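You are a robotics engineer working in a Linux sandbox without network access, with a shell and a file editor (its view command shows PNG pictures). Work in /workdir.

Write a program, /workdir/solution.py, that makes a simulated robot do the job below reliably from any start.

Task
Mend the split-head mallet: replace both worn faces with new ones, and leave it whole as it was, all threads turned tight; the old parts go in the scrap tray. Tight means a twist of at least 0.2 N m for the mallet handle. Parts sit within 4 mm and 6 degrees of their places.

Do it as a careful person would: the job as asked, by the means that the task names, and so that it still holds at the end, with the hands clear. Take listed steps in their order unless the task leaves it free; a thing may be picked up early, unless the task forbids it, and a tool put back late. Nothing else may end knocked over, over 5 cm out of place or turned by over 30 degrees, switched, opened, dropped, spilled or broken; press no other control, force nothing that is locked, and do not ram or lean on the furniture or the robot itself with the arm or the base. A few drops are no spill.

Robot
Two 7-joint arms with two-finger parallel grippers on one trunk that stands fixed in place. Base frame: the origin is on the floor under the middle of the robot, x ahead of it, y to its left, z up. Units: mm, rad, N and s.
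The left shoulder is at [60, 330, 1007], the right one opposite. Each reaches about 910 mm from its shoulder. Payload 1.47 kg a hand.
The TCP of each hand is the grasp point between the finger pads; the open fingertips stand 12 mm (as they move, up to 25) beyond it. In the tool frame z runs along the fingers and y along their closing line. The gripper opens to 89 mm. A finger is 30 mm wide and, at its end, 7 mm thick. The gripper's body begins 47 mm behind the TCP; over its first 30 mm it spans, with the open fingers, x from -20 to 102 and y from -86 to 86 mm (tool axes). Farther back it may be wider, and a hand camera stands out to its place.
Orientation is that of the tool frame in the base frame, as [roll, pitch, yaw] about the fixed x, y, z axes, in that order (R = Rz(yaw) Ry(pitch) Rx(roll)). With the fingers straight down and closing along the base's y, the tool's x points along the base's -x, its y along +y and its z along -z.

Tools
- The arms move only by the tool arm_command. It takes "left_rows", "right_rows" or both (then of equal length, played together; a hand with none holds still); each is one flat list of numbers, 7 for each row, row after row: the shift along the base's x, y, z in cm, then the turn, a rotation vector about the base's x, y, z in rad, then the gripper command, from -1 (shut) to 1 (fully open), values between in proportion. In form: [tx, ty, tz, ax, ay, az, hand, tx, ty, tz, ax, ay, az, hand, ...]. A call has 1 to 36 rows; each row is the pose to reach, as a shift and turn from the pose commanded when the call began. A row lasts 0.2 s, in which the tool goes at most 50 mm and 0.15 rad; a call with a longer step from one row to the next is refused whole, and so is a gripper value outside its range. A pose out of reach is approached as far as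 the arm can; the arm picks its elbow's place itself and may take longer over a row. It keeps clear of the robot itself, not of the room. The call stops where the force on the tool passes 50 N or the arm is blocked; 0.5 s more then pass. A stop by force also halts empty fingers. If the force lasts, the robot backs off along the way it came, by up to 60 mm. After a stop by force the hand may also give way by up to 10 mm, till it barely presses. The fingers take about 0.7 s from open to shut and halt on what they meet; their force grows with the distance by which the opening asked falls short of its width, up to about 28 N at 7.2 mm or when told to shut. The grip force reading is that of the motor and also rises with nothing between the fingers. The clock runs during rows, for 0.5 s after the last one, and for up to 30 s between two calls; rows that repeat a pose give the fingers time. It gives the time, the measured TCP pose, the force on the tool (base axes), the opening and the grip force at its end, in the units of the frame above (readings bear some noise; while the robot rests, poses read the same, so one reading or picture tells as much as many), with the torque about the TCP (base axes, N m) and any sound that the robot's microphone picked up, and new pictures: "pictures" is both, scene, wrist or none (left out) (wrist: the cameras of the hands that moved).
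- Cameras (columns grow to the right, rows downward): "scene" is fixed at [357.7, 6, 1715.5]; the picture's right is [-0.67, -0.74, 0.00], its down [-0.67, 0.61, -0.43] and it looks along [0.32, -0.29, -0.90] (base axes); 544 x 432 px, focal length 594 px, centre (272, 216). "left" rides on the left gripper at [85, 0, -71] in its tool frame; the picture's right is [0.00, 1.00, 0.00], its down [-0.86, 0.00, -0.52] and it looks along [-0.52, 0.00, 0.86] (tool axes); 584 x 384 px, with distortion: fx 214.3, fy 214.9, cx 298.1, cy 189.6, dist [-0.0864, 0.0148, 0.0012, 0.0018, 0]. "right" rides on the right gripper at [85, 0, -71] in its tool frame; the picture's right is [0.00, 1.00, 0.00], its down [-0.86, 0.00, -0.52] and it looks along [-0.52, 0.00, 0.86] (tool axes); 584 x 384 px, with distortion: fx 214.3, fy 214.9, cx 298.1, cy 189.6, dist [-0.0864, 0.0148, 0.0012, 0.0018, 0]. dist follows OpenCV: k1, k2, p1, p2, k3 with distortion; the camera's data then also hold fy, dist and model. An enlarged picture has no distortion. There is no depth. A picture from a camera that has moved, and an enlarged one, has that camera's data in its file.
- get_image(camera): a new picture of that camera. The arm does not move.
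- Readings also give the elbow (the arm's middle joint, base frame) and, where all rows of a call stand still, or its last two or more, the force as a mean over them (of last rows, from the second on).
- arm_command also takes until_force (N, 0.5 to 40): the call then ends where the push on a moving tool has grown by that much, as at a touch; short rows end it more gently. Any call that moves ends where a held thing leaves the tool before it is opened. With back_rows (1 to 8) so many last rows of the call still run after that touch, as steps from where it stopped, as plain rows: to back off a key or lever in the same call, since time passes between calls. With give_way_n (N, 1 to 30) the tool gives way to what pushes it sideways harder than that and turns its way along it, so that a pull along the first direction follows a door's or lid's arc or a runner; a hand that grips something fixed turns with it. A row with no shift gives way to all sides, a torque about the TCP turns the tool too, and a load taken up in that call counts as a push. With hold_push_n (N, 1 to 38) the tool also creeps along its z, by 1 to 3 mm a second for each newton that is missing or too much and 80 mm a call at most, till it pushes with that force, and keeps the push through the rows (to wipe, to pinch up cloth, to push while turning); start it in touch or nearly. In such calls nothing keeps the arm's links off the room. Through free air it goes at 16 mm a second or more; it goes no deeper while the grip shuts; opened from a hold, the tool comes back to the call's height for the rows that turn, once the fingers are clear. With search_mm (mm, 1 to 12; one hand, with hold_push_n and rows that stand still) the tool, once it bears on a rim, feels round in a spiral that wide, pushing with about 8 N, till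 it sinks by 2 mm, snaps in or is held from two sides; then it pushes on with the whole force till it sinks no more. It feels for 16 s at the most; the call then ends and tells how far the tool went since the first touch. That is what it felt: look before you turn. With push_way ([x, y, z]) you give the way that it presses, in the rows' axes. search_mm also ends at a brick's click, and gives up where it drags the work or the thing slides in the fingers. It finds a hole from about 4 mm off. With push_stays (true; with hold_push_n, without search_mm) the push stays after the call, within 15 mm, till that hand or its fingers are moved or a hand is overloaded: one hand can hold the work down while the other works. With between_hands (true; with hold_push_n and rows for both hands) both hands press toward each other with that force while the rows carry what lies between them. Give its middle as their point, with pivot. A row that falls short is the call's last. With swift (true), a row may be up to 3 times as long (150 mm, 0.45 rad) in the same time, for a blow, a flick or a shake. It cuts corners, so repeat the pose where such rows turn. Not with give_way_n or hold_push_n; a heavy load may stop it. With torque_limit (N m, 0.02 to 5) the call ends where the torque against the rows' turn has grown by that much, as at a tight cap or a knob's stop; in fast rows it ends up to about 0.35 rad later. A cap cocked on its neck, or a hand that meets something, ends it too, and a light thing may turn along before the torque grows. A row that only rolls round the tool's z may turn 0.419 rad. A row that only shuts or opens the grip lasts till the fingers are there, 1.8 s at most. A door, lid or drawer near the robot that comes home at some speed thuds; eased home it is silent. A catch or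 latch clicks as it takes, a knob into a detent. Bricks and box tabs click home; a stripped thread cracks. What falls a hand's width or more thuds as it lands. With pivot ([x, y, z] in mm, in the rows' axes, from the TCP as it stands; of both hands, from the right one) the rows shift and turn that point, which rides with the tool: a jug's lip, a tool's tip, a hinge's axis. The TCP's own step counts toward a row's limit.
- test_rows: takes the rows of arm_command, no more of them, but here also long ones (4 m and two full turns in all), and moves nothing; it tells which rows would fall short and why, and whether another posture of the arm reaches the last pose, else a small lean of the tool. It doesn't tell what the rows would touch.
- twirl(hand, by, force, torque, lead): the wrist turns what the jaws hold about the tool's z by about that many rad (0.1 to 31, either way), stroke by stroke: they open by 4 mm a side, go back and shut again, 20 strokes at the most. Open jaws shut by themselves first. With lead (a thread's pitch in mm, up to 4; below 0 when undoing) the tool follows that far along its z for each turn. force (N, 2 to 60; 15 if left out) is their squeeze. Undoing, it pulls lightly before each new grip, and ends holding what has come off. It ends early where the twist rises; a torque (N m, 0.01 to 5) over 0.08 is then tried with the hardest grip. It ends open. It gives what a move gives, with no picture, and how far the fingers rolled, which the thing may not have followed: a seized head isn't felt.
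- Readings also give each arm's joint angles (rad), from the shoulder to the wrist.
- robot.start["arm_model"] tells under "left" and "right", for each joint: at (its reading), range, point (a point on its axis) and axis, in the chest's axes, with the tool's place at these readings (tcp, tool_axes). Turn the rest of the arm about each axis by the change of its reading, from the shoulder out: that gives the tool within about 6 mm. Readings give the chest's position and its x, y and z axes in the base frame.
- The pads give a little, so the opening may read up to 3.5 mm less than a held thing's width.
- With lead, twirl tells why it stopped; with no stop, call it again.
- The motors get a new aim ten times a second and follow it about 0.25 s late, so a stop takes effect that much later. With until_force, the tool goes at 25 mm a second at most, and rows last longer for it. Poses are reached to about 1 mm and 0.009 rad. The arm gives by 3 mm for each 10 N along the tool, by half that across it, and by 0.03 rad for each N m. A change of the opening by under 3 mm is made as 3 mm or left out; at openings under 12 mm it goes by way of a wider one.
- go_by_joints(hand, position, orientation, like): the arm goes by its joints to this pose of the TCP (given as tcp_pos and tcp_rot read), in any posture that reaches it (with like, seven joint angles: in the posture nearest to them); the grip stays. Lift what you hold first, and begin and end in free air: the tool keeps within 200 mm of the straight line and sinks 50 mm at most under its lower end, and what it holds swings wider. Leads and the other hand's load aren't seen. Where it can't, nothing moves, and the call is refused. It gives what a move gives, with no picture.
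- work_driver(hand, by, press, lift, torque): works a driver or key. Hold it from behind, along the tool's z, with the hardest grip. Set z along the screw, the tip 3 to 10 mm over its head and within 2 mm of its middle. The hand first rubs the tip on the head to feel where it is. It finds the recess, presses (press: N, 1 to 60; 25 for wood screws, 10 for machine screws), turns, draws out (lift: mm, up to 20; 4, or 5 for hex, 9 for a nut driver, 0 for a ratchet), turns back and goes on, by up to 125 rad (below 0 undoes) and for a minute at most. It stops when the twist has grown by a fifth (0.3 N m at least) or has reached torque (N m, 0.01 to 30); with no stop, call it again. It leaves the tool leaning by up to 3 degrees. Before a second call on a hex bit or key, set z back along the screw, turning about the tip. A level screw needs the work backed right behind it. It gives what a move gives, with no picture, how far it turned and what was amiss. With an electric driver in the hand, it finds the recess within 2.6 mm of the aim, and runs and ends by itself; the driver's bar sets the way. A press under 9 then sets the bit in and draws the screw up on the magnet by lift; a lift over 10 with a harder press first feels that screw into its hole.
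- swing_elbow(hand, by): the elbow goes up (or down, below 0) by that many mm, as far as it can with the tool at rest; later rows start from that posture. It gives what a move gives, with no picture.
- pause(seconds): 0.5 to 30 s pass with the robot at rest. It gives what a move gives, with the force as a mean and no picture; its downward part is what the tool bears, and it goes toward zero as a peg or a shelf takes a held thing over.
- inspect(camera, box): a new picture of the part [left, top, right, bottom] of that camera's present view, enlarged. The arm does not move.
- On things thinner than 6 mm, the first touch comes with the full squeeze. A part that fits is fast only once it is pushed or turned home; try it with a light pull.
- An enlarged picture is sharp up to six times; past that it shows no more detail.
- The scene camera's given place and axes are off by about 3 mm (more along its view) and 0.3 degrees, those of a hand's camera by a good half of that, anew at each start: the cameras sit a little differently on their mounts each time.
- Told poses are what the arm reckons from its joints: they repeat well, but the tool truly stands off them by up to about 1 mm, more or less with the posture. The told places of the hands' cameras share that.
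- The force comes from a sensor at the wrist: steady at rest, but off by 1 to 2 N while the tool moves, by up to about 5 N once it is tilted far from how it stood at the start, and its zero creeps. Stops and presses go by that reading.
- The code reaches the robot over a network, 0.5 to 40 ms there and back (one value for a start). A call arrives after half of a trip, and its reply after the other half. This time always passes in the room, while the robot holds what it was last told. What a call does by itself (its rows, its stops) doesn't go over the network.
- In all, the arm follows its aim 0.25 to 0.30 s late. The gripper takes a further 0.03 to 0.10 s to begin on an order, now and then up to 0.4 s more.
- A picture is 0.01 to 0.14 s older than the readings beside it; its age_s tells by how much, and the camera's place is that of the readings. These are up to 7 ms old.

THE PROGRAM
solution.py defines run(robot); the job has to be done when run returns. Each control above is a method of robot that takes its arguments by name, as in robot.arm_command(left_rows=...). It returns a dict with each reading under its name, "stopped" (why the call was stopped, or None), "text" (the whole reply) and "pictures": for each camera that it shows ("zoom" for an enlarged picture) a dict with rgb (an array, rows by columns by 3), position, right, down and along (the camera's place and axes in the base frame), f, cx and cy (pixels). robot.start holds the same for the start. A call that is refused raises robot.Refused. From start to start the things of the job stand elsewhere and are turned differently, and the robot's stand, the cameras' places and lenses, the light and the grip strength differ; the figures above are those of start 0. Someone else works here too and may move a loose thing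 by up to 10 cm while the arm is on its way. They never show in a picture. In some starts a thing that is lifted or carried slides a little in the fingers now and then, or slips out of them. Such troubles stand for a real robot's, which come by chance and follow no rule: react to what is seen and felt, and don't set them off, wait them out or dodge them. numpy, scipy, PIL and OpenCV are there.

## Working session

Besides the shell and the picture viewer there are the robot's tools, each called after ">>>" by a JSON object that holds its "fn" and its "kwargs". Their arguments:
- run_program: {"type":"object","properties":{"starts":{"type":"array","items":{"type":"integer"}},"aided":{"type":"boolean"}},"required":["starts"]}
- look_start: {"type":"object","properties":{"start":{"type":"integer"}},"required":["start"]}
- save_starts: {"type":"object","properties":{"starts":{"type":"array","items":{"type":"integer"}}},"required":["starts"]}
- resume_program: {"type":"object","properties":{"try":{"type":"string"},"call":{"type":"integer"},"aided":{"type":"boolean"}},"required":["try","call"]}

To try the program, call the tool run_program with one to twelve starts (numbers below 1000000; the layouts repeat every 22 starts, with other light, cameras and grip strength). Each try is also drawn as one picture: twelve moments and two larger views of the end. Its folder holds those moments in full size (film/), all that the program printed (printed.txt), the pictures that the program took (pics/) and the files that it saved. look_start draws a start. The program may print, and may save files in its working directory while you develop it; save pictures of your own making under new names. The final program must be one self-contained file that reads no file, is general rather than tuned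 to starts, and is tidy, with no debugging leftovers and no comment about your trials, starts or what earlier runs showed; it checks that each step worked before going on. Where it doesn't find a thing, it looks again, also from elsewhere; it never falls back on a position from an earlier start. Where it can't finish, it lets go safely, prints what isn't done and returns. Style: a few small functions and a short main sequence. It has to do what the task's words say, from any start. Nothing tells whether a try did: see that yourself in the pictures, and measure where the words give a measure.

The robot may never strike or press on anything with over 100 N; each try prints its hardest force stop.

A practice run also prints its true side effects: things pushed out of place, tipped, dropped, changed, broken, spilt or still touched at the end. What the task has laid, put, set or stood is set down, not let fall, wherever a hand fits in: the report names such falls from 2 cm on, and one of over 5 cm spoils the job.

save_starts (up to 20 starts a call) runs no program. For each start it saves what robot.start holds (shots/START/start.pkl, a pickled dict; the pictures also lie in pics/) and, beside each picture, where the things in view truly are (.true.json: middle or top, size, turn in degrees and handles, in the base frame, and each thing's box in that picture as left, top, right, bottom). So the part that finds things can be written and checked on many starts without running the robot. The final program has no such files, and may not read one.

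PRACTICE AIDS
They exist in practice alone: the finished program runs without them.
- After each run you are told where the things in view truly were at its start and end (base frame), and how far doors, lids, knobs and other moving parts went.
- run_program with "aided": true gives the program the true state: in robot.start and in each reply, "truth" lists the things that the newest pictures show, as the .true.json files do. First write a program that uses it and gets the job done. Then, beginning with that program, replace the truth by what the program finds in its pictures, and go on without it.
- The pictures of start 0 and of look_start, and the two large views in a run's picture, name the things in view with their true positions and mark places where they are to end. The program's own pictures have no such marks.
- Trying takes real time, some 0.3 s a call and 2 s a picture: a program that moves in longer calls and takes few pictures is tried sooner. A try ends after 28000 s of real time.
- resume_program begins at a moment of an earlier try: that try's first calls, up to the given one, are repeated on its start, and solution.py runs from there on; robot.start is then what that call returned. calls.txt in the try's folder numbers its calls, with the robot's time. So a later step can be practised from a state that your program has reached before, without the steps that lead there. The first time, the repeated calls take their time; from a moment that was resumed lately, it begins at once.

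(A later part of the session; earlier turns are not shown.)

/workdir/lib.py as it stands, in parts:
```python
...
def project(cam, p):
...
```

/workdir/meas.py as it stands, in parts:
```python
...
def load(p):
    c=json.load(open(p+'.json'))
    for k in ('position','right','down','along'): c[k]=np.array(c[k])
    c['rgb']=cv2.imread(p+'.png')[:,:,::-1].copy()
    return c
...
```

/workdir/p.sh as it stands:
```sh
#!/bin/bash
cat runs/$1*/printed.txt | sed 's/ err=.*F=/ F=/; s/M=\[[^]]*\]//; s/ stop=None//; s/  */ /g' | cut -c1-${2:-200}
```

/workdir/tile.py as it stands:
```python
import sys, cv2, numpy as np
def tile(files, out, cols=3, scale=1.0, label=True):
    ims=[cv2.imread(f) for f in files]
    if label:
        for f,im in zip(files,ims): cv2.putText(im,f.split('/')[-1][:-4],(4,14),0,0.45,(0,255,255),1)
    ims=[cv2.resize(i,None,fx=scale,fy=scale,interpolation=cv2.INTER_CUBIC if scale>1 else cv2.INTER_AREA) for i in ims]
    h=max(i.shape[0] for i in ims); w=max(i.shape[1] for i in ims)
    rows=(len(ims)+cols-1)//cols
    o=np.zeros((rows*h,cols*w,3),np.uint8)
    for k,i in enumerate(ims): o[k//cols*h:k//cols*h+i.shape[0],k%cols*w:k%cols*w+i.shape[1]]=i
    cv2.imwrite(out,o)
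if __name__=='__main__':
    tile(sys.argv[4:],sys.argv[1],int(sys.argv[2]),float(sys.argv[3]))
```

View /workdir/pics/t1.png

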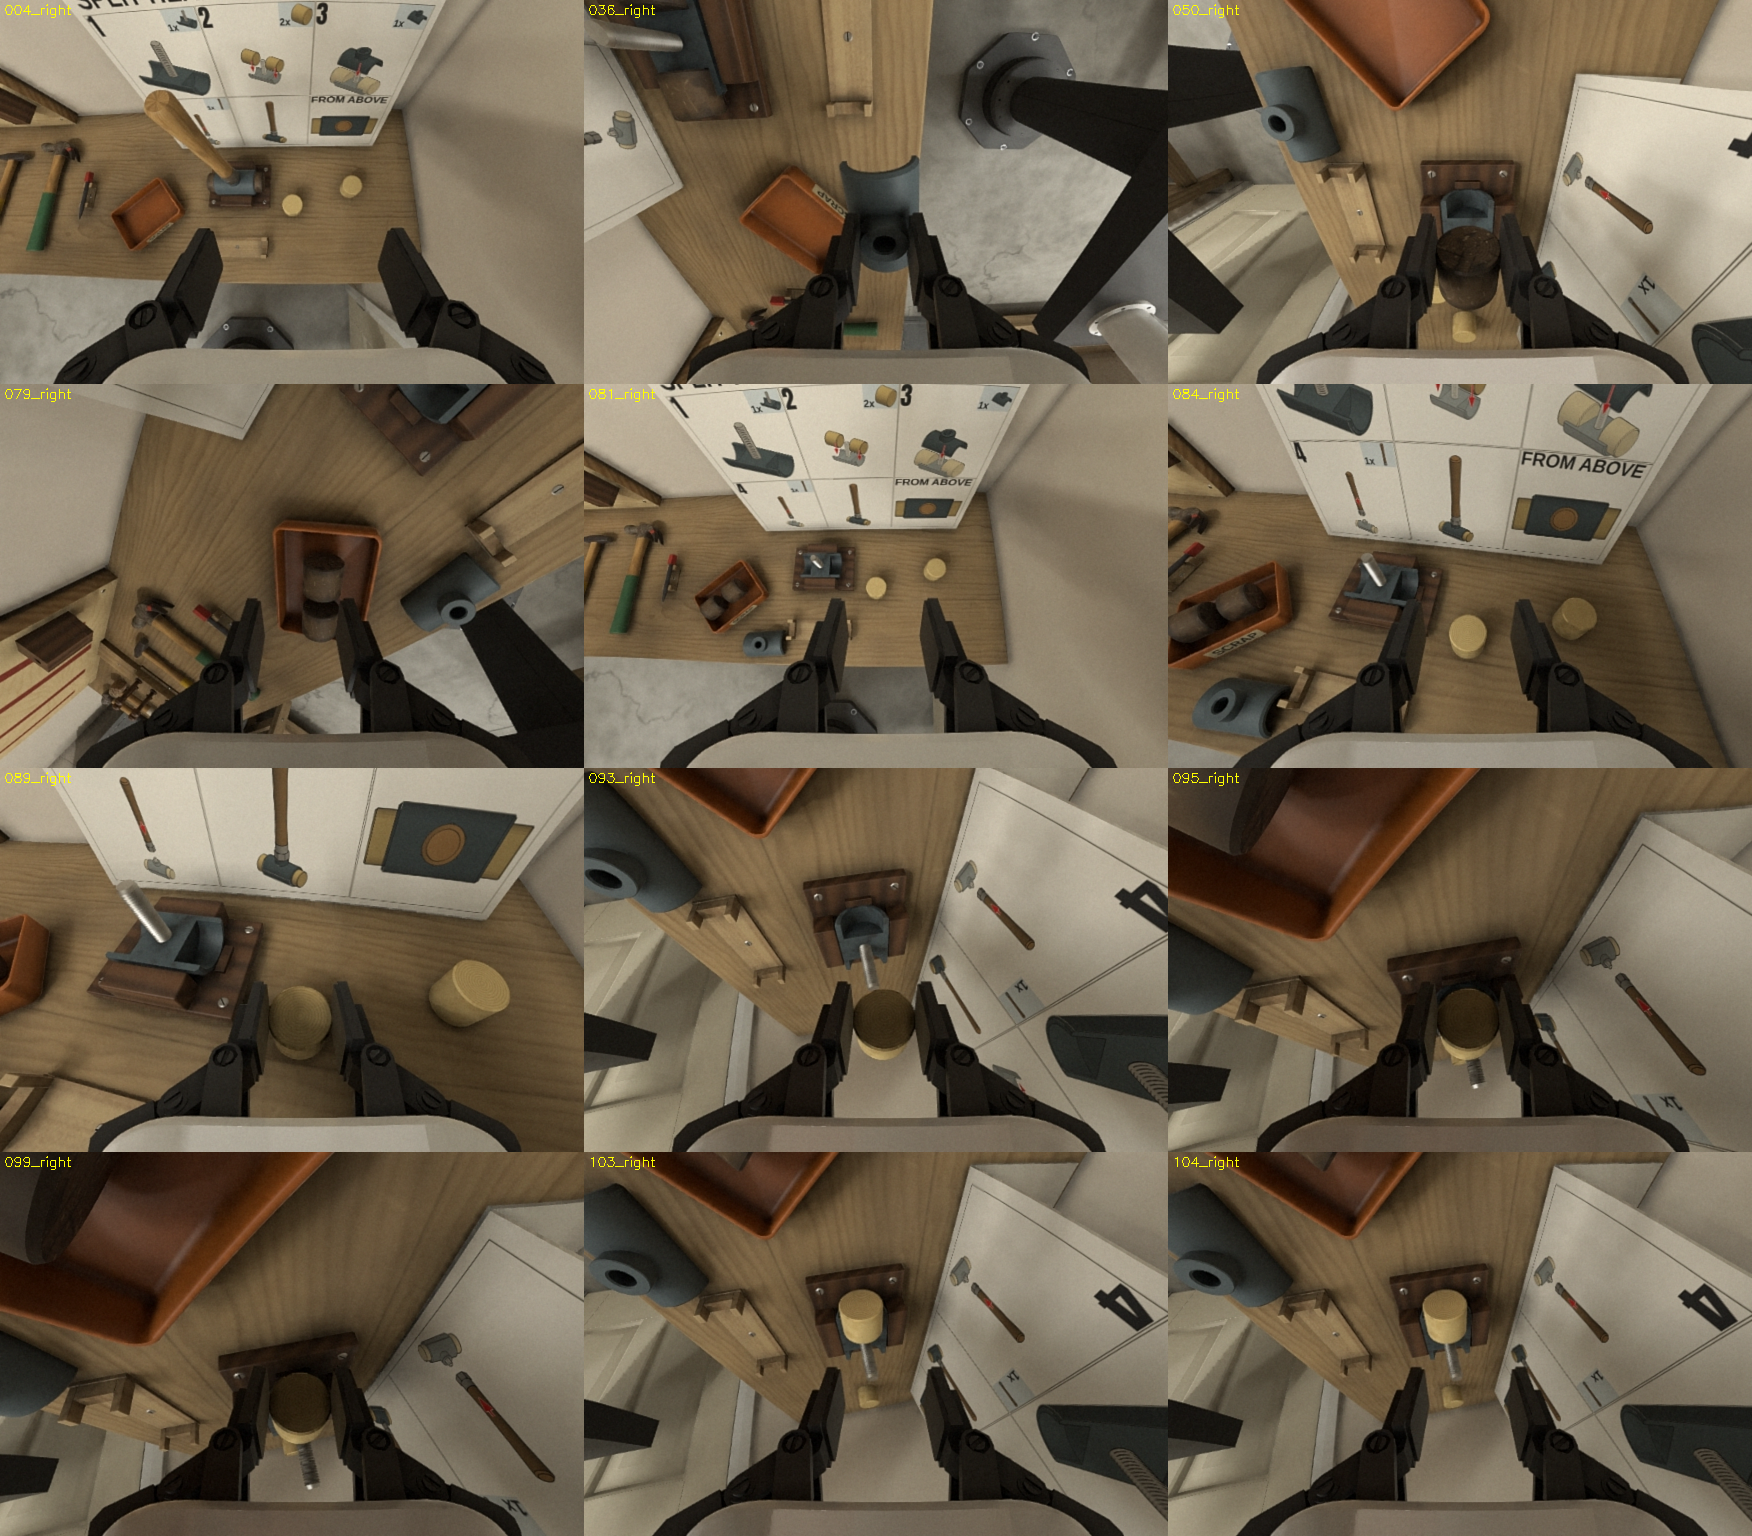

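View /workdir/pics/t2.png

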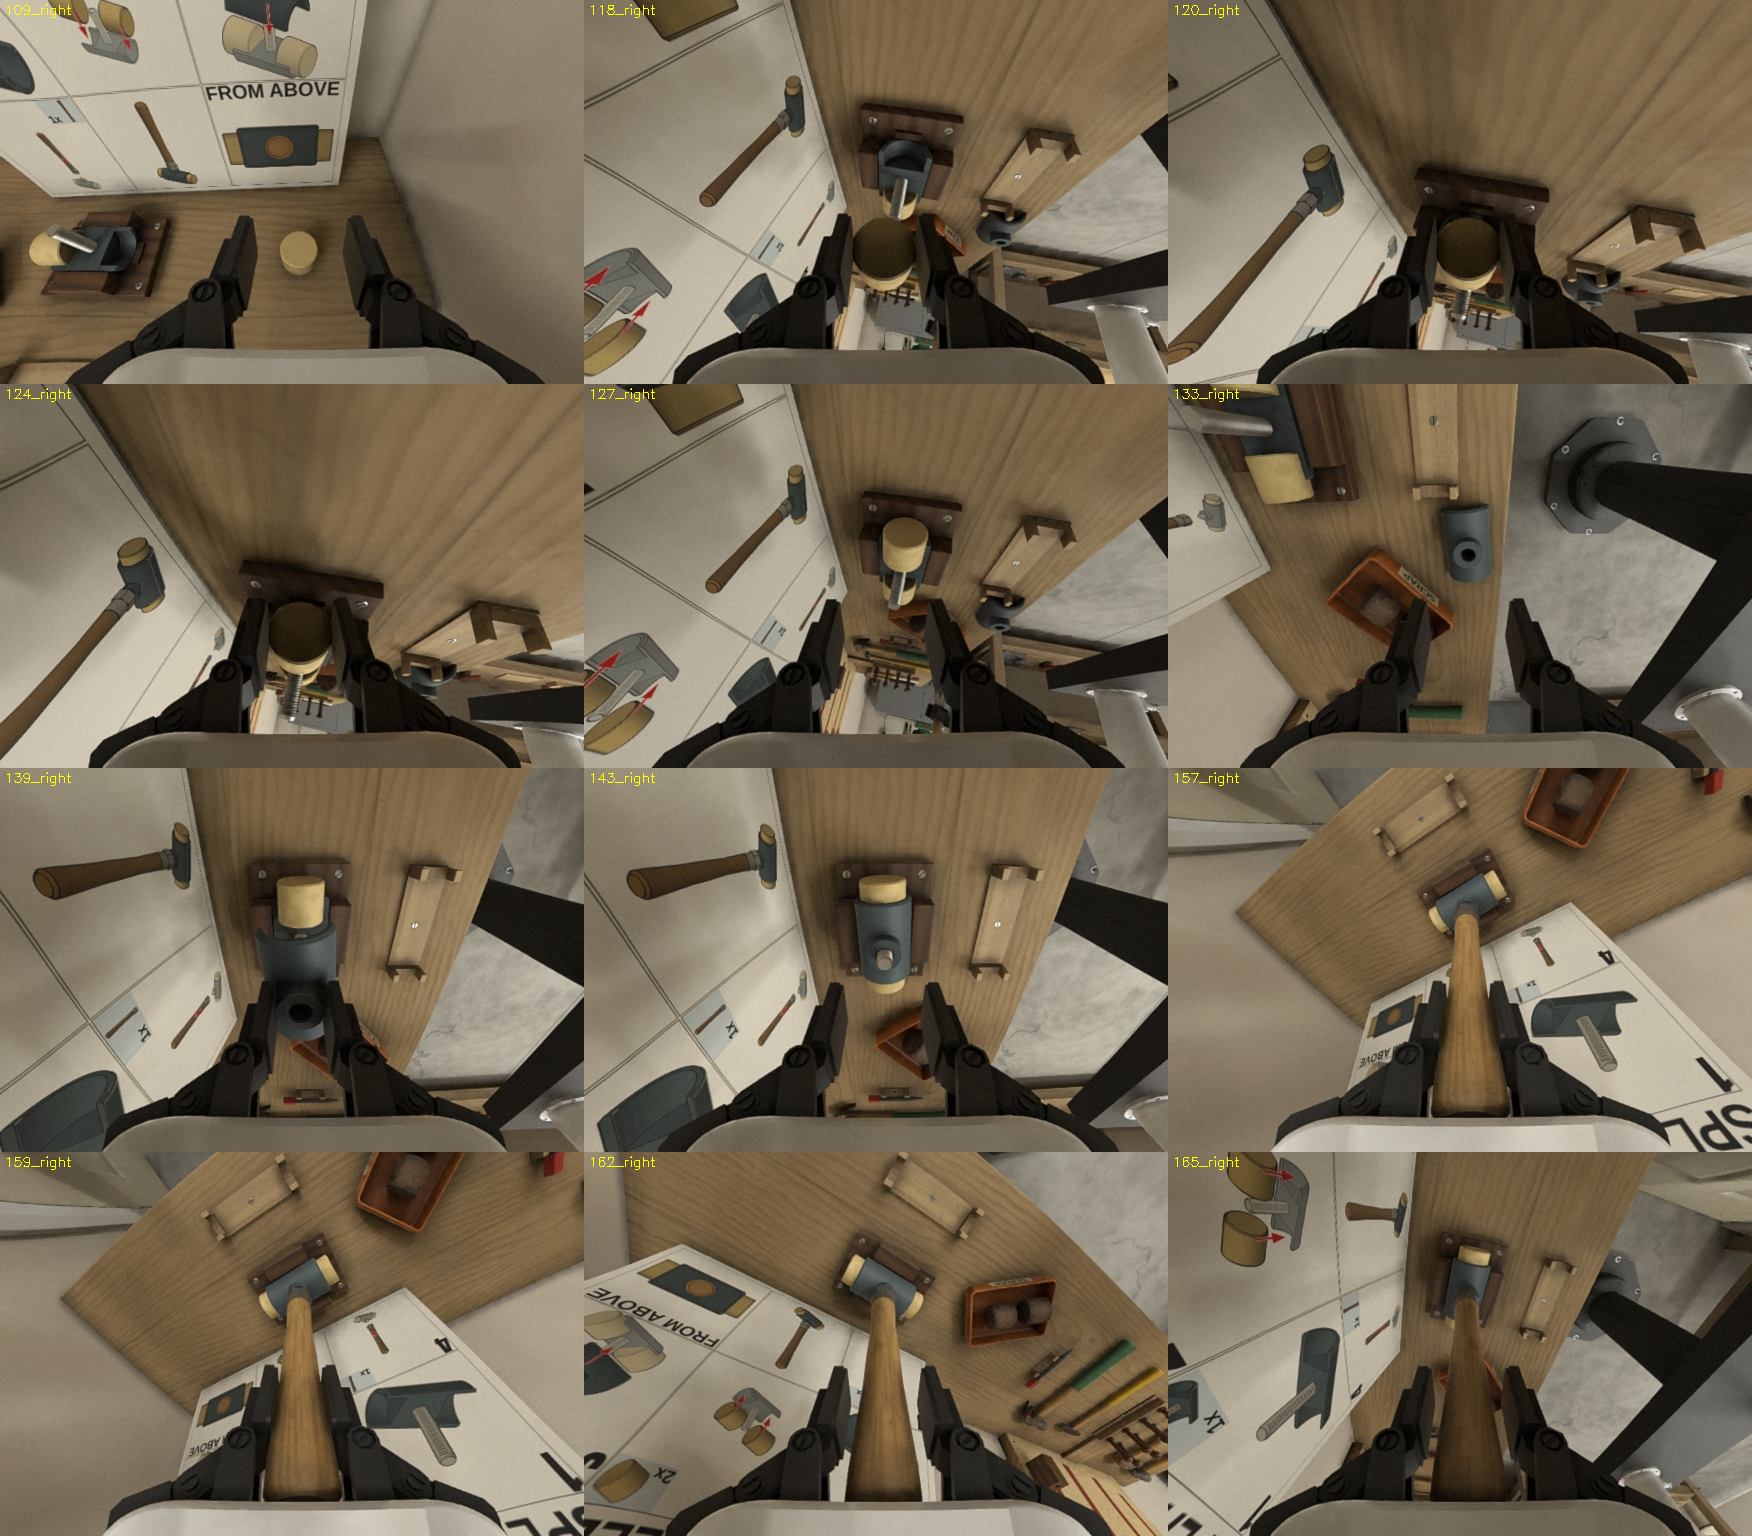

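```bash
cd /workdir && ./p.sh 011_start3 175 | sed -n '/\[r joints\] t=2[2-9]/,$p' | sed 's/q=\[[^]]*\]//' | head -60; ls runs/011_start3/pics | grep png | tr '\n' ' '
```

```text
[r joints] t=220.9 pos=[ 565. -399.2 876. ] F=[ 1.7 1.3 -1.3] open=52.4 gf=0.1 
 see new face [([726.0, -366.0, 757.0], -29.0, 0), ([608.0, -405.0, 757.0], 8.0, 0)]
[r move] t=221.9 pos=[ 594.6 -403.6 815.2] F=[ 1.7 1. -1. ] open=52.4 gf=0.2 
[r move] t=223.0 pos=[ 594.8 -403.5 785.7] F=[ 1.6 1.5 -1.3] open=52.4 gf=0.1 
[r jaws] t=224.7 pos=[ 594.5 -403.5 785.7] F=[ 1.3 1.8 -1. ] open=37.5 gf=28.1 
 see new face [([726.0, -366.0, 757.0], -29.0, 0), ([608.0, -405.0, 757.0], 8.0, 0)]
[r move] t=226.7 pos=[ 564.5 -399.2 885.4] F=[ 1.2 1.7 -1.9] open=37.5 gf=27.5 
 see new face [([726.0, -366.0, 757.0], -29.0, 0), ([578.0, -401.0, 857.0], 8.0, 0)]
[r joints] t=230.1 pos=[ 702.1 -162.2 879.1] F=[ 1.1 1.5 -1.2] open=37.5 gf=28.0 
 see new face [([726.0, -366.0, 757.0], -29.0, 0), ([704.0, -191.0, 866.0], -129.0, 94)]
[r move] t=231.5 pos=[ 702.5 -162.6 801.5] F=[ 0.9 1.3 -0.7] open=37.5 gf=28.1 
 see new face [([726.0, -366.0, 757.0], -29.0, 0), ([705.0, -191.0, 789.0], -127.0, 94)]
[r move] t=232.9 pos=[ 702.6 -162.2 791.3] F=[ 0.5 0.9 -1.1] open=37.5 gf=28.2 
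[r move] t=234.2 pos=[ 701.9 -168. 791.5] F=[ 0.9 2.4 -0.9] open=37.5 gf=27.9 
[r move] t=235.7 pos=[ 703.1 -168.4 789. ] F=[1. 2.1 0. ] open=37.5 gf=27.7  stop=stopped in row 4 (right hand): the force on the tool 
 see new face [([726.0, -366.0, 757.0], -29.0, 0), ([705.0, -197.0, 776.0], -126.0, 94)]
[r jaws] t=236.7 pos=[ 702.2 -168.6 788.9] F=[ 0.8 1.5 -0.4] open=47.5 gf=0.1 
[r move] t=238.6 pos=[ 702.2 -157.7 878.7] F=[ 1.2 1.6 -1.4] open=47.5 gf=0.0 
 see new face [([726.0, -366.0, 757.0], -29.0, 0), ([705.0, -197.0, 776.0], -143.0, 93)]
 see mallet crown [([704.0, -232.0, 789.0], -91.0, 3)]
[r joints] t=240.8 pos=[ 579.9 -250.3 1060.5] F=[ 1.3 0.9 -0.3] open=47.5 gf=0.1 
 see new face [([726.0, -366.0, 757.0], -29.0, 0), ([705.0, -197.0, 776.0], -143.0, 93)]
[r jaws] t=241.7 pos=[ 580.1 -250.3 1060.5] F=[ 1. 0.8 -0.3] open=51.6 gf=0.1 
[r joints] t=243.7 pos=[ 682.6 -363.8 875.1] F=[ 1.1 1.5 -1.7] open=51.6 gf=0.0 
 see new face [([726.0, -366.0, 757.0], -29.0, 0), ([705.0, -197.0, 776.0], -143.0, 93)]
[r move] t=244.7 pos=[ 713.1 -365.1 816.6] F=[ 1.1 1.5 -1.5] open=51.6 gf=0.1 
[r move] t=245.8 pos=[ 713. -365.1 786.5] F=[ 1.4 1.2 -1.1] open=51.6 gf=0.1 
[r jaws] t=247.3 pos=[ 712.7 -365. 786.4] F=[ 0.7 1.4 -1.2] open=38.1 gf=28.0 
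 see new face [([727.0, -365.0, 757.0], -28.0, 0), ([705.0, -197.0, 776.0], -143.0, 93)]
[r move] t=249.3 pos=[ 682.5 -363.7 886.4] F=[ 1.5 1.4 -2.6] open=38.1 gf=28.3 
 see new face [([697.0, -364.0, 857.0], -28.0, 0), ([705.0, -197.0, 776.0], -143.0, 93)]
[r joints] t=252.3 pos=[ 702. -297.5 879. ] F=[ 0.1 -0.4 -0.6] open=38.1 gf=27.5 
 see new face [([705.0, -269.0, 864.0], -179.0, 90), ([705.0, -197.0, 776.0], -143.0, 93)]
[r move] t=253.7 pos=[ 702.6 -297.9 801.7] F=[ 0.7 0. -0.3] open=38.1 gf=27.8 
 see new face [([705.0, -269.0, 787.0], 180.0, 90), ([705.0, -197.0, 776.0], -143.0, 93)]
[r move] t=255.3 pos=[ 702.3 -297.7 795.1] F=[ 0. -0.1 0.3] open=38.1 gf=27.8  stop=stopped in row 4 (right hand): the force on the too
[r move] t=256.6 pos=[ 702.5 -296.7 795. ] F=[-0.2 -0.7 0.5] open=38.1 gf=27.7  stop=stopped in row 4 (right hand): the force on the to
[r move] t=257.6 pos=[ 702.6 -296.7 794.9] F=[-0.2 0. 0.5] open=38.1 gf=27.6  stop=stopped in row 3 (right hand): the force on the tool
 see new face [([705.0, -268.0, 780.0], 179.0, 90), ([706.0, -197.0, 776.0], -144.0, 93)]
[r jaws] t=258.5 pos=[ 702.6 -296.7 794.9] F=[ 0.5 -0.3 0. ] open=47.5 gf=0.1 
[r move] t=260.5 pos=[ 702.5 -307.1 885. ] F=[ 0. -0.2 -0.4] open=47.5 gf=0.1 
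 see new face [([705.0, -267.0, 780.0], -167.0, 87), ([706.0, -197.0, 776.0], -144.0, 93)]
 see mallet crown [([705.0, -231.0, 789.0], -90.0, 3)]
[r move] t=263.9 pos=[ 581.1 -231.2 879.9] F=[ 0.5 0.3 -0.5] open=47.5 gf=0.1 
[r jaws] t=265.2 pos=[ 581.5 -230.7 880. ] F=[ 0.4 0.3 -0.2] open=44.8 gf=0.1 
 see mallet jaw [([581.0, -230.0, 760.0], 2.0, 0)]
[r move] t=266.9 pos=[ 581.5 -231.1 790.1] F=[ 0.3 0.7 -0.1] open=44.8 gf=0.1 
[r jaws] t=267.9 pos=[ 581. -230.8 789.9] F=[0.1 0.7 0. ] open=28.1 gf=27.6 
[r move] t=269.6 pos=[ 580.4 -230.7 879.6] F=[ 0.4 0.5 -2.9] open=28.1 gf=27.7 
[r move] t=273.0 pos=[ 704.4 -230.5 880.3] F=[ 0.3 0.1 -2.9] open=28.1 gf=28.0 
 see mallet jaw [([704.0, -232.0, 849.0], -89.0, 0)]
[r move] t=274.5 pos=[ 704.9 -230.8 871. ] F=[ 0.4 0.8 -1.8] open=28.1 gf=28.1  stop=stopped in row 5 (right hand): the force on the to
[r jaws] t=275.5 pos=[ 705.1 -231.1 871.7] F=[ 0.8 -0.1 0.6] open=44.8 gf=1.0 
[r move] t=276.4 pos=[ 704.8 -231.1 930.8] F=[ 1. 0.6 -0.1] open=44.3 gf=0.0 
 see mallet jaw [([704.0, -245.0, 828.0], -91.0, 54)]
[r move] t=278.6 pos=[ 604.2 -210. 1078.1] F=[ 0.6 0.3 -0.7] open=44.3 gf=0.0 
[r jaws] t=279.5 pos=[ 605.2 -209.6 1077.9] F=[ 0.7 0.4 -0.6] open=59.7 gf=0.0 
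[l move] t=283.5 pos=[ 605.8 -210.1 880.7] F=[-0.2 0.1 0.1] open=23.5 gf=27.7 
 see mallet handle [([605.0, -209.0, 933.0], 140.0, 0)]
[r move] t=285.1 pos=[ 604.5 -209.9 1002.5] F=[0.6 0.4 0.1] open=59.7 gf=0.1 
000_left.png 000_right.png 000_scene.png 004_right.png 021_left.png 028_left.png 037_right.png 050_right.png 053_right.png 055_right.png 060_right.png 069_right.png 072_right.png 074_right.png 079_right.png 081_right.png 085_right.png 089_right.png 091_right.png 093_right.png 095_right.png 100_right.png 103_right.png 104_right.png 106_right.png 109_right.png 114_right.png 116_right.png 118_right.png 120_right.png 124_right.png 128_right.png 129_right.png 132_right.png 137_right.png 142_right.png 146_left.png 155_right.png 157_right.png 160_right.png 
```

```bash
cd /workdir && ./p.sh 011_start9 175 | sed -n '/\[r joints\] t=2[2-9]/,$p' | sed 's/q=\[[^]]*\]//' | head -32; ls runs/011_start9/pics | grep png | tr '\n' ' '; ls runs/00[6-9]*/pics | grep zoom | grep png | tr '\n' ' '
```

```text
[r joints] t=234.1 pos=[ 579.7 -250.3 1060. ] F=[ 0.6 -1.1 -0.8] open=44.4 gf=0.0 
 see new face [([725.0, -551.0, 757.0], -36.0, 0), ([675.0, -412.0, 757.0], -24.0, 0)]
[r jaws] t=235.1 pos=[ 579.9 -249.9 1059.9] F=[ 0.9 -1.2 -0.8] open=52.4 gf=0.0 
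[r joints] t=237.2 pos=[ 631.8 -407. 875.3] F=[ 1.7 -1.9 -0.8] open=52.4 gf=0.0 
 see new face [([725.0, -551.0, 757.0], -36.0, 0), ([675.0, -412.0, 757.0], -24.0, 0)]
[r move] t=238.2 pos=[ 661.4 -409.5 816.1] F=[ 1.8 -2.1 -0.6] open=52.4 gf=0.1 
[r move] t=239.3 pos=[ 661.9 -409.5 786.1] F=[ 1.6 -2.1 -1.1] open=52.4 gf=0.0 
[r jaws] t=241.0 pos=[ 661.8 -409.4 786.1] F=[ 1.7 -2. -0.7] open=37.5 gf=28.0 
 see new face [([725.0, -551.0, 757.0], -36.0, 0), ([675.0, -412.0, 757.0], -24.0, 0)]
[r move] t=243.0 pos=[ 631.6 -405.2 885.8] F=[ 1.7 -2. -1.2] open=37.5 gf=28.1 
 see new face [([725.0, -551.0, 757.0], -36.0, 0), ([645.0, -408.0, 857.0], -24.0, 0)]
[r joints] t=246.2 pos=[ 702. -162.9 878.9] F=[ 0.5 -0.1 0. ] open=37.5 gf=27.5 
 see new face [([725.0, -551.0, 757.0], -36.0, 0), ([705.0, -192.0, 865.0], -3.0, 92)]
[r move] t=247.6 pos=[ 702.9 -161.5 802. ] F=[ 0.2 -0.2 -0.1] open=37.5 gf=28.0 
 see new face [([725.0, -551.0, 757.0], -36.0, 0), ([706.0, -191.0, 787.0], -3.0, 92)]
[r move] t=249.0 pos=[ 702.7 -161.9 791. ] F=[ 0.5 -0.1 -0.3] open=37.5 gf=27.9 
[r move] t=250.9 pos=[ 702. -166. 791.5] F=[0.5 0.8 0. ] open=37.5 gf=27.7  stop=stopped in row 4 (right hand): the force on the tool ch
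[r move] t=252.0 pos=[ 702. -165.9 790.5] F=[0.6 0.2 0.5] open=37.5 gf=27.8  stop=stopped in row 3 (right hand): the force on the tool c
 see new face [([725.0, -551.0, 757.0], -36.0, 0), ([705.0, -195.0, 776.0], -3.0, 92)]
[r jaws] t=253.0 pos=[ 702.1 -165.9 790.5] F=[ 0.5 -0.1 0.4] open=47.6 gf=0.0 
[r move] t=255.0 pos=[ 702.8 -155.5 881.2] F=[ 0.3 -0.2 0.5] open=47.6 gf=0.0 
 see new face [([725.0, -551.0, 757.0], -36.0, 0), ([702.0, -195.0, 776.0], 0.0, 90)]
 see mallet crown [([697.0, -230.0, 786.0], -90.0, 26)]
[r joints] t=257.2 pos=[ 579.6 -250.5 1060.1] F=[ 1.1 -1.1 -0.5] open=47.6 gf=0.1 
 see new face [([725.0, -551.0, 757.0], -36.0, 0), ([702.0, -195.0, 776.0], 0.0, 90)]
[r jaws] t=258.2 pos=[ 579.6 -250.4 1059.4] F=[ 0.9 -1.2 -0.6] open=51.5 gf=0.0 
[r joints] t=260.2 pos=[ 687.9 -529.4 875.7] F=[ 1.8 -2. -0.2] open=51.5 gf=0.1 
 see new face [([725.0, -551.0, 757.0], -36.0, 0), ([702.0, -195.0, 776.0], 0.0, 90)]
[r move] t=261.2 pos=[ 713.2 -543.6 816.4] F=[ 2.1 -1.5 0. ] open=51.5 gf=0.1 
[r move] t=262.4 pos=[ 712.7 -544.2 785.8] F=[ 2.2 -1.8 -0.2] open=51.5 gf=0.1 
[r jaws] t=263.4 pos=[ 712.4 -543.7 785.6] F=[ 2.3 -2. 0. ] open=37.5 gf=28.4 
 see new face [([724.0, -552.0, 757.0], -37.0, 0), ([702.0, -195.0, 776.0], 0.0, 90)]
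000_left.png 000_right.png 000_scene.png 004_right.png 021_left.png 028_left.png 036_right.png 050_right.png 052_right.png 054_right.png 060_right.png 069_right.png 071_right.png 074_right.png 079_right.png 081_right.png 084_right.png 089_right.png 091_right.png 093_right.png 095_right.png 100_right.png 103_right.png 104_right.png 106_right.png 109_right.png 113_right.png 116_right.png 118_right.png 120_right.png 124_right.png 127_right.png 128_right.png 132_right.png 137_right.png 141_right.png 146_left.png 155_right.png 157_right.png 160_right.png 040_zoom.png 045_zoom.png 049_zoom.png 052_zoom.png 062_zoom.png 066_zoom.png 042_zoom.png 047_zoom.png 051_zoom.png 054_zoom.png 064_zoom.png 069_zoom.png 
```

```bash
cd /workdir && ./p.sh 011_start3 175 | grep -n "see worn\|t=19\|t=20" | sed 's/q=\[[^]]*\]//' | head -40; python3 - <<'E'
import cv2,numpy as np
from meas import *
ims=[]
for n in ['050','069','081','085','089','093','095','100','103','109','114','118']:
    c=load(f'runs/011_start3/pics/{n}_right'); u,v=project(c,[705,-230,770]); d=np.linalg.norm(c['position']-[705,-230,770]); h=int(214*85/d)
    u=int(np.clip(u,h,584-h)); v=int(np.clip(v,h,384-h)); h=min(h,190)
    im=cv2.resize(c['rgb'][max(0,v-h):v+h,u-h:u+h,::-1],(400,400),interpolation=cv2.INTER_CUBIC); im=cv2.convertScaleAbs(im,alpha=1.6); cv2.putText(im,n,(5,15),0,.5,(0,255,255)); ims.append(im)
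cv2.imwrite('pics/t1.png',np.vstack([np.hstack(ims[i:i+4]) for i in (0,4,8)]))
E
python3 tile.py pics/t2.png 3 1 $(ls runs/00[6-9]*/pics/*zoom.png)
```

```text
48: see worn face [([704.0, -193.0, 846.0], -1.0, 90), ([706.0, -265.0, 776.0], 1.0, 90)]
52: see worn face [([616.0, -65.0, 832.0], 20.0, 104), ([706.0, -265.0, 776.0], 1.0, 90)]
53:[r move] t=190.4 pos=[631.2 -65.3 793. ] F=[ 0.4 0.2 -0.7] open=38.1 gf=27.9 
54:[r move] t=191.8 pos=[631. -65.2 787.7] F=[0.8 0.4 0.2] open=38.1 gf=28.0  stop=stopped in row 5 (right hand): the force on the tool ch
55:[r jaws] t=192.8 pos=[631. -65.2 787.6] F=[0.7 0.2 0. ] open=43.2 gf=0.1 
56:[r move] t=194.0 pos=[630.7 -65.1 877.6] F=[ 0.5 -0.2 -0.3] open=43.2 gf=0.0 
57: see worn face [([620.0, -67.0, 763.0], 94.0, 90), ([706.0, -265.0, 776.0], 1.0, 90)]
58:[r move] t=195.9 pos=[ 705.1 -284.3 882.6] F=[ 0.2 0.5 -0.2] open=43.2 gf=0.0 
59:[r yaw] t=198.9 pos=[ 705.4 -284.5 883. ] F=[ 1.3 1.1 -0.1] open=43.2 gf=0.0 
60:[r move] t=200.2 pos=[ 705.3 -284.9 883.1] F=[ 0.5 0.5 -0.1] open=43.5 gf=0.1 
61:[r jaws] t=201.1 pos=[ 705.3 -284.8 883.1] F=[0.4 0.6 0. ] open=50.5 gf=0.1 
62:[r move] t=202.9 pos=[ 705.4 -285.1 793.5] F=[0.3 0.4 0.2] open=50.5 gf=0.0 
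63:[r jaws] t=203.8 pos=[ 705.2 -285.1 793.2] F=[ 0.2 -0.1 0.5] open=37.5 gf=28.0 
64:[r move] t=205.6 pos=[ 705. -287.2 862.9] F=[ 0.1 0.1 -1. ] open=37.5 gf=28.0 
65: see worn face [([620.0, -67.0, 763.0], 94.0, 90), ([704.0, -267.0, 845.0], -171.0, 90)]
66:[r move] t=209.6 pos=[ 645.8 -120.5 870.4] F=[ 1.2 -0.1 -0.7] open=37.5 gf=27.6 
69: see worn face [([620.0, -67.0, 763.0], 94.0, 90), ([666.0, -62.0, 832.0], 22.0, 76)]
74: see worn face [([620.0, -67.0, 763.0], 94.0, 90), ([672.0, -63.0, 763.0], 94.0, 90)]
```

View /workdir/pics/t1.png

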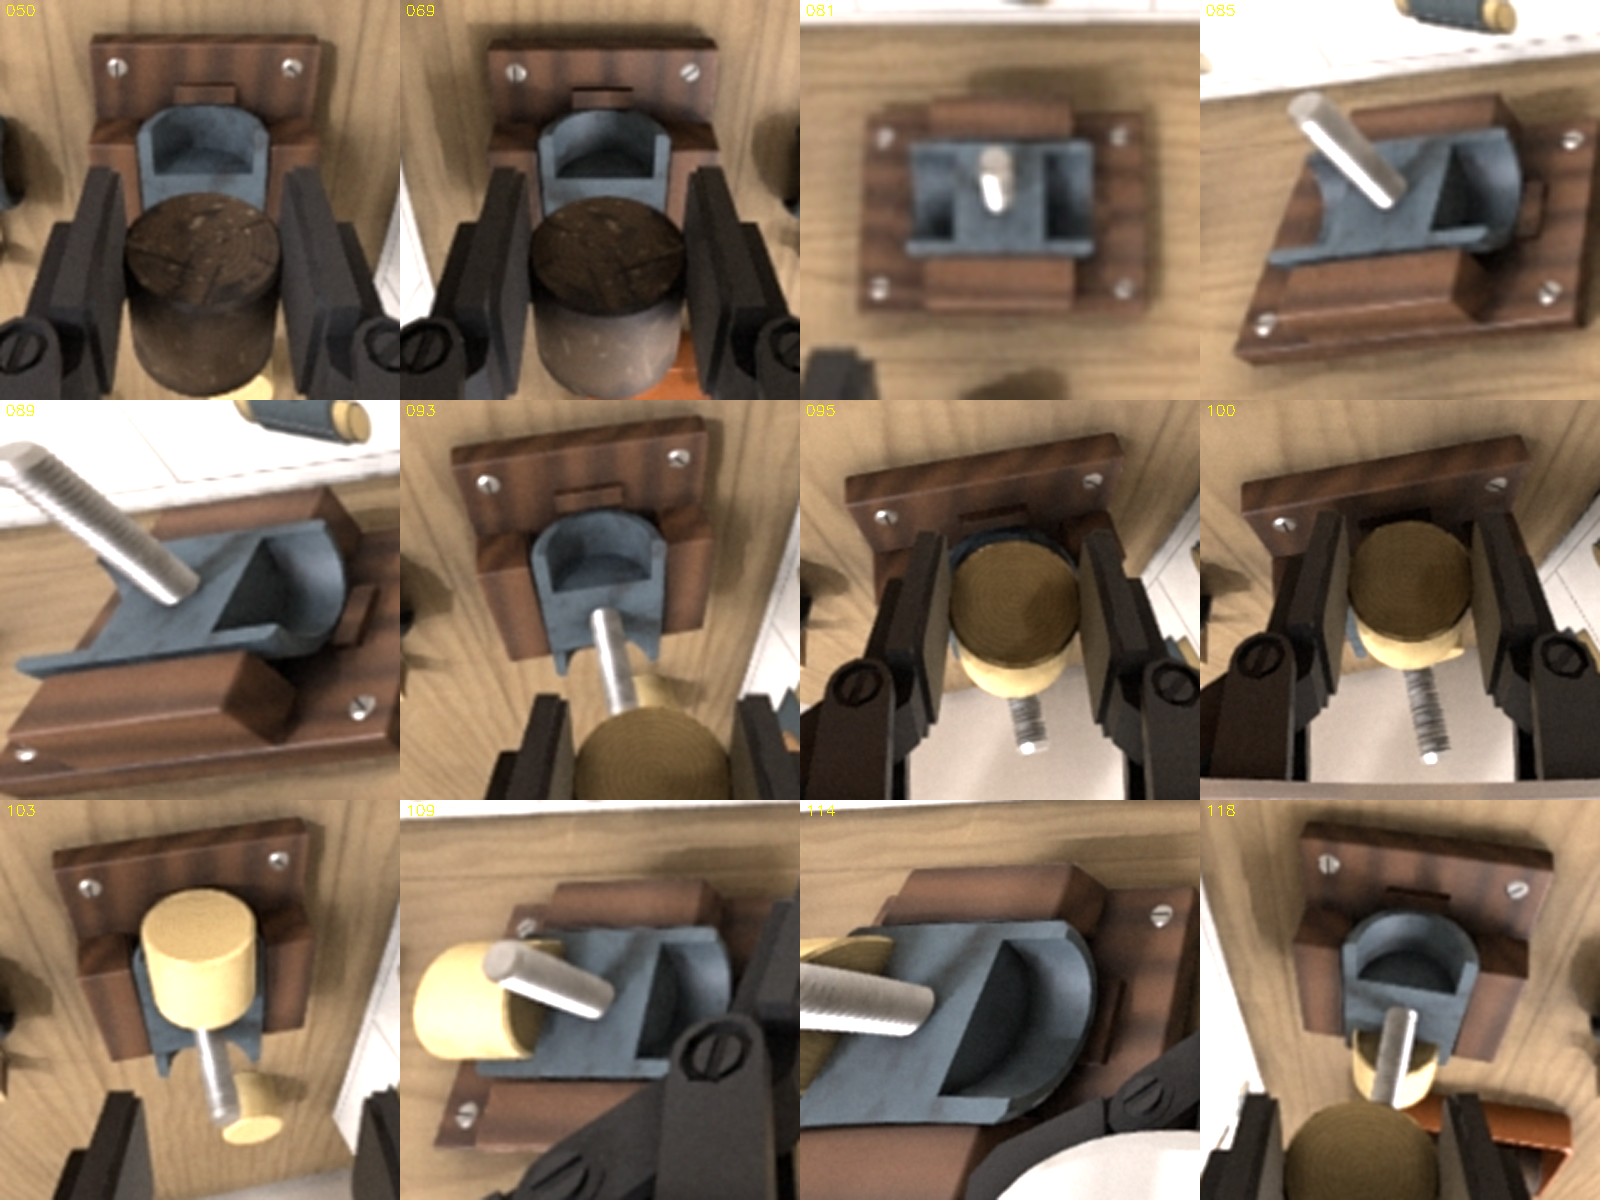

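```bash
cd /workdir && cat > crop.py <<'E'
import cv2,numpy as np,sys
from meas import *
def crops(files,P,r=85,cols=4,S=400,out='pics/t1.png',gain=1.5):
    ims=[]
    for f in files:
        c=load(f); u,v=project(c,P); d=np.linalg.norm(c['position']-P); h=min(190,int(c['f']*r/d))
        H,W=c['rgb'].shape[:2]
        u=int(np.clip(u,h,W-h)); v=int(np.clip(v,h,H-h))
        im=cv2.resize(c['rgb'][max(0,v-h):v+h,u-h:u+h,::-1],(S,S),interpolation=cv2.INTER_CUBIC); im=cv2.convertScaleAbs(im,alpha=gain); cv2.putText(im,f.split('/')[-1],(5,15),0,.5,(0,255,255)); ims.append(im)
    while len(ims)%cols: ims.append(np.zeros_like(ims[0]))
    cv2.imwrite(out,np.vstack([np.hstack(ims[i:i+cols]) for i in range(0,len(ims),cols)]))
E
python3 -c "
from crop import *
crops([f'runs/011_start9/pics/{n}_right' for n in ['093','095','100','103']],[705,-230,770])"
```

```text
(no output)
```

View /workdir/pics/t1.png

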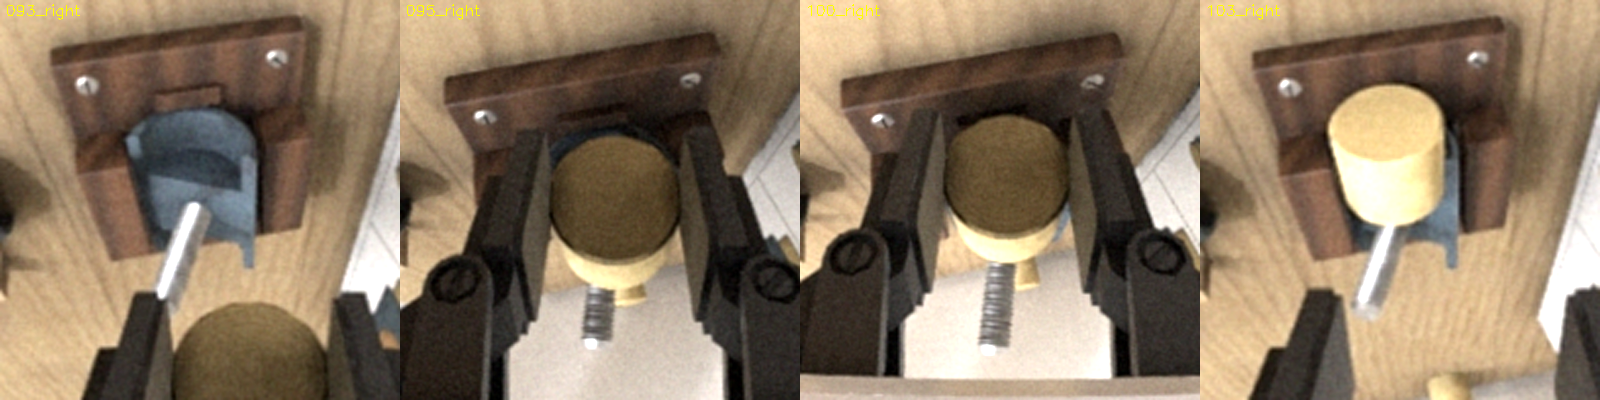

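```bash
cd /workdir && python3 -c "
from crop import *
crops([f'runs/011_start9/pics/{n}_right' for n in ['036','050','069','081','084','089','091','093']],[705,-230,770])"; ./p.sh 011_start9 175 | sed -n '30,72p'
```

```text
[r move] t=170.0 pos=[ 704.9 -229.8 880.4] F=[-0.6 0.3 -0.4] open=59.6 gf=0.0 q=[ 0.17 0.72 -0.03 1.26 0.02 1.16 1.72]
[r jaws] t=170.9 pos=[ 704.6 -229.8 880.2] F=[-0.3 0.3 -0.3] open=44.9 gf=0.1 q=[ 0.17 0.71 -0.03 1.28 0.02 1.15 1.71]
[r move] t=172.5 pos=[ 704.4 -230.1 823.3] F=[-0.5 0.3 -0.1] open=44.9 gf=0.0 q=[ 0.15 0.77 0. 1.34 -0. 1.02 1.72]
[r jaws] t=173.7 pos=[ 704.5 -230.1 823. ] F=[ 0.9 0.1 -0.5] open=28.1 gf=28.3 q=[ 0.15 0.77 0. 1.34 -0. 1.03 1.72]
[r move] t=175.7 pos=[ 704.3 -230. 877.9] F=[-0.3 -0.1 -3. ] open=28.1 gf=28.2 q=[ 0.15 0.71 -0. 1.28 0. 1.15 1.72]
[r move] t=179.0 pos=[ 581.2 -230.2 877.6] F=[-0.3 0. -2.7] open=28.1 gf=27.9 q=[-0.05 0.31 0.26 1.93 -0.1 0.92 0.26]
 see mallet jaw [([580.0, -231.0, 848.0], 1.0, 1)]
[r move] t=180.8 pos=[ 581.5 -230. 796.3] F=[-0.1 -0.1 -2.8] open=28.1 gf=27.8 q=[-0.03 0.45 0.23 1.99 -0.15 0.72 0.3 ]
[r move] t=182.4 pos=[ 581.4 -230.1 789.7] F=[-0.3 0. -2.8] open=28.1 gf=28.0 q=[-0.03 0.46 0.23 1.99 -0.15 0.71 0.3 ] stop=stopped in row 5 (right hand): the force on the too
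[r jaws] t=183.4 pos=[ 581.5 -230.1 789.8] F=[-0.3 0.2 -0.3] open=44.4 gf=0.1 q=[-0.03 0.46 0.23 1.99 -0.15 0.71 0.3 ]
[r move] t=184.6 pos=[ 581.2 -230.4 880.4] F=[-0.5 -0.1 -0.5] open=44.4 gf=0.1 q=[-0.04 0.3 0.25 1.93 -0.09 0.92 0.26]
[r move] t=186.0 pos=[ 705.4 -174.6 883.4] F=[-0.5 0. -0.1] open=44.4 gf=0.1 q=[ 0.1 0.78 0.22 1.17 -0.17 1.22 0.32]
[r yaw] t=188.9 pos=[ 704.9 -175.1 882.9] F=[-0.4 -0.1 -0.5] open=44.4 gf=0.0 q=[-0.05 0.81 0.48 1.17 -0.36 1.23 -1.16]
[r move] t=189.7 pos=[ 705.2 -174.9 882.6] F=[-0.3 -0.1 -0.7] open=44.4 gf=0.1 q=[-0.05 0.81 0.48 1.17 -0.36 1.23 -1.16]
[r jaws] t=190.5 pos=[ 705.2 -174.9 882.6] F=[-0.5 0. -0.4] open=49.7 gf=0.1 q=[-0.05 0.81 0.48 1.17 -0.36 1.23 -1.16]
[r move] t=192.2 pos=[ 705.2 -174.7 793. ] F=[-0.6 0.1 -0.2] open=49.7 gf=0.0 q=[-0.05 0.92 0.44 1.26 -0.4 1.05 -1.14]
[r jaws] t=193.8 pos=[ 705. -174.7 793. ] F=[-0.8 -0.1 -0.1] open=37.5 gf=28.0 q=[-0.05 0.92 0.44 1.26 -0.4 1.05 -1.14]
[r move] t=195.5 pos=[ 704.3 -172.4 863.2] F=[-0.2 0.1 -0.9] open=37.5 gf=27.9 q=[-0.07 0.84 0.49 1.2 -0.39 1.19 -1.15]
 see worn face [([704.0, -192.0, 846.0], 1.0, 90), ([706.0, -266.0, 776.0], -179.0, 90)]
[r move] t=198.3 pos=[ 645.3 -119.8 870.7] F=[ 0. -0.2 -1.4] open=37.5 gf=28.2 q=[ 0.07 0.46 0.31 1.82 -0.22 0.63 0.13]
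 see scrap [([628.0, -18.0, 744.0], -116.0, None)]
[r move] t=200.3 pos=[616.4 -34.6 853.2] F=[-0.2 0. -1.1] open=37.5 gf=27.7 q=[ 0.09 0.54 0.45 1.79 -0.37 0.61 -0.39]
 see worn face [([612.0, -50.0, 832.0], 25.0, 102), ([706.0, -266.0, 776.0], -179.0, 90)]
[r move] t=202.0 pos=[616.5 -35. 791.4] F=[-0.2 -0.1 -1. ] open=37.5 gf=28.0 q=[ 0.13 0.65 0.38 1.81 -0.44 0.49 -0.34]
[r move] t=203.5 pos=[616.6 -34.8 786.7] F=[-0.1 0.3 0. ] open=37.5 gf=27.9 q=[ 0.14 0.66 0.37 1.81 -0.45 0.48 -0.34] stop=stopped in row 5 (right hand): the force on the tool
[r jaws] t=204.5 pos=[616.7 -34.7 786.7] F=[-0.2 0. -0.5] open=44.4 gf=0.0 q=[ 0.14 0.66 0.38 1.8 -0.44 0.5 -0.34]
[r move] t=205.6 pos=[616.4 -34.6 876. ] F=[ 0. -0.4 -0.3] open=44.4 gf=0.1 q=[ 0.08 0.51 0.47 1.77 -0.34 0.68 -0.41]
 see worn face [([613.0, -48.0, 763.0], -25.0, 90), ([706.0, -266.0, 776.0], -179.0, 90)]
[r move] t=208.0 pos=[ 705.1 -285.8 882.4] F=[-0.2 -0.3 -0.6] open=44.4 gf=0.0 q=[-0.34 0.56 0.46 1.66 -0.18 0.74 -0.97]
[r yaw] t=212.5 pos=[ 705.1 -285.1 882.8] F=[-0.7 0.7 0.1] open=44.4 gf=0.0 q=[ 0.24 0.92 -0.2 0.91 -0.04 1.5 1.69]
[r move] t=214.5 pos=[ 705.6 -284.1 881.9] F=[-0.3 0.4 -0.3] open=44.4 gf=0.1 q=[ 0.14 0.69 -0.1 1.31 0.07 1.15 1.6 ]
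[r jaws] t=216.3 pos=[ 705. -285.3 882.9] F=[-0.5 0.2 -0.2] open=50.4 gf=0.1 q=[ 0.13 0.69 -0.1 1.31 0.07 1.15 1.6 ]
[r move] t=218.1 pos=[ 704.9 -285.3 792.7] F=[-0.3 0.1 -0.2] open=50.4 gf=0.0 q=[ 0.14 0.8 -0.09 1.39 0.09 0.96 1.59]
[r jaws] t=219.0 pos=[ 704.6 -285.3 792.4] F=[-0.2 0. 0.3] open=38.0 gf=28.3 q=[ 0.14 0.8 -0.09 1.39 0.09 0.96 1.59]
[r move] t=220.9 pos=[ 704.8 -287.5 862.4] F=[-0.7 0.3 -1. ] open=38.0 gf=27.8 q=[ 0.14 0.71 -0.1 1.34 0.08 1.1 1.59]
 see worn face [([613.0, -48.0, 763.0], -25.0, 90), ([704.0, -267.0, 846.0], -180.0, 90)]
[r move] t=224.9 pos=[ 645.5 -120.9 869.7] F=[ 0. -0.5 -1. ] open=38.0 gf=27.7 q=[ 0.09 0.46 0.28 1.82 -0.19 0.63 0.12]
 see scrap [([628.0, -18.0, 744.0], -116.0, None)]
[r move] t=226.9 pos=[639.3 10.6 854. ] F=[ 0.1 -0.2 -0.9] open=38.0 gf=27.7 q=[ 0.19 0.68 0.43 1.56 -0.4 0.73 -0.34]
 see worn face [([613.0, -48.0, 763.0], -25.0, 90), ([634.0, -6.0, 833.0], 24.0, 78)]
[r move] t=228.5 pos=[638.5 11.4 791.4] F=[-0.1 -0.2 -0.6] open=38.0 gf=28.3 q=[ 0.22 0.77 0.38 1.58 -0.45 0.61 -0.3 ]
[r move] t=230.1 pos=[639.1 11.5 786.1] F=[-0.1 -0.2 -0.1] open=38.0 gf=28.1 q=[ 0.23 0.78 0.38 1.58 -0.46 0.6 -0.3 ] stop=stopped in row 6 (right hand): the force on the tool
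[r jaws] t=231.1 pos=[639.1 11.5 785.9] F=[-0.1 0. -0.5] open=44.4 gf=0.1 q=[ 0.23 0.79 0.38 1.58 -0.46 0.6 -0.3 ]
```

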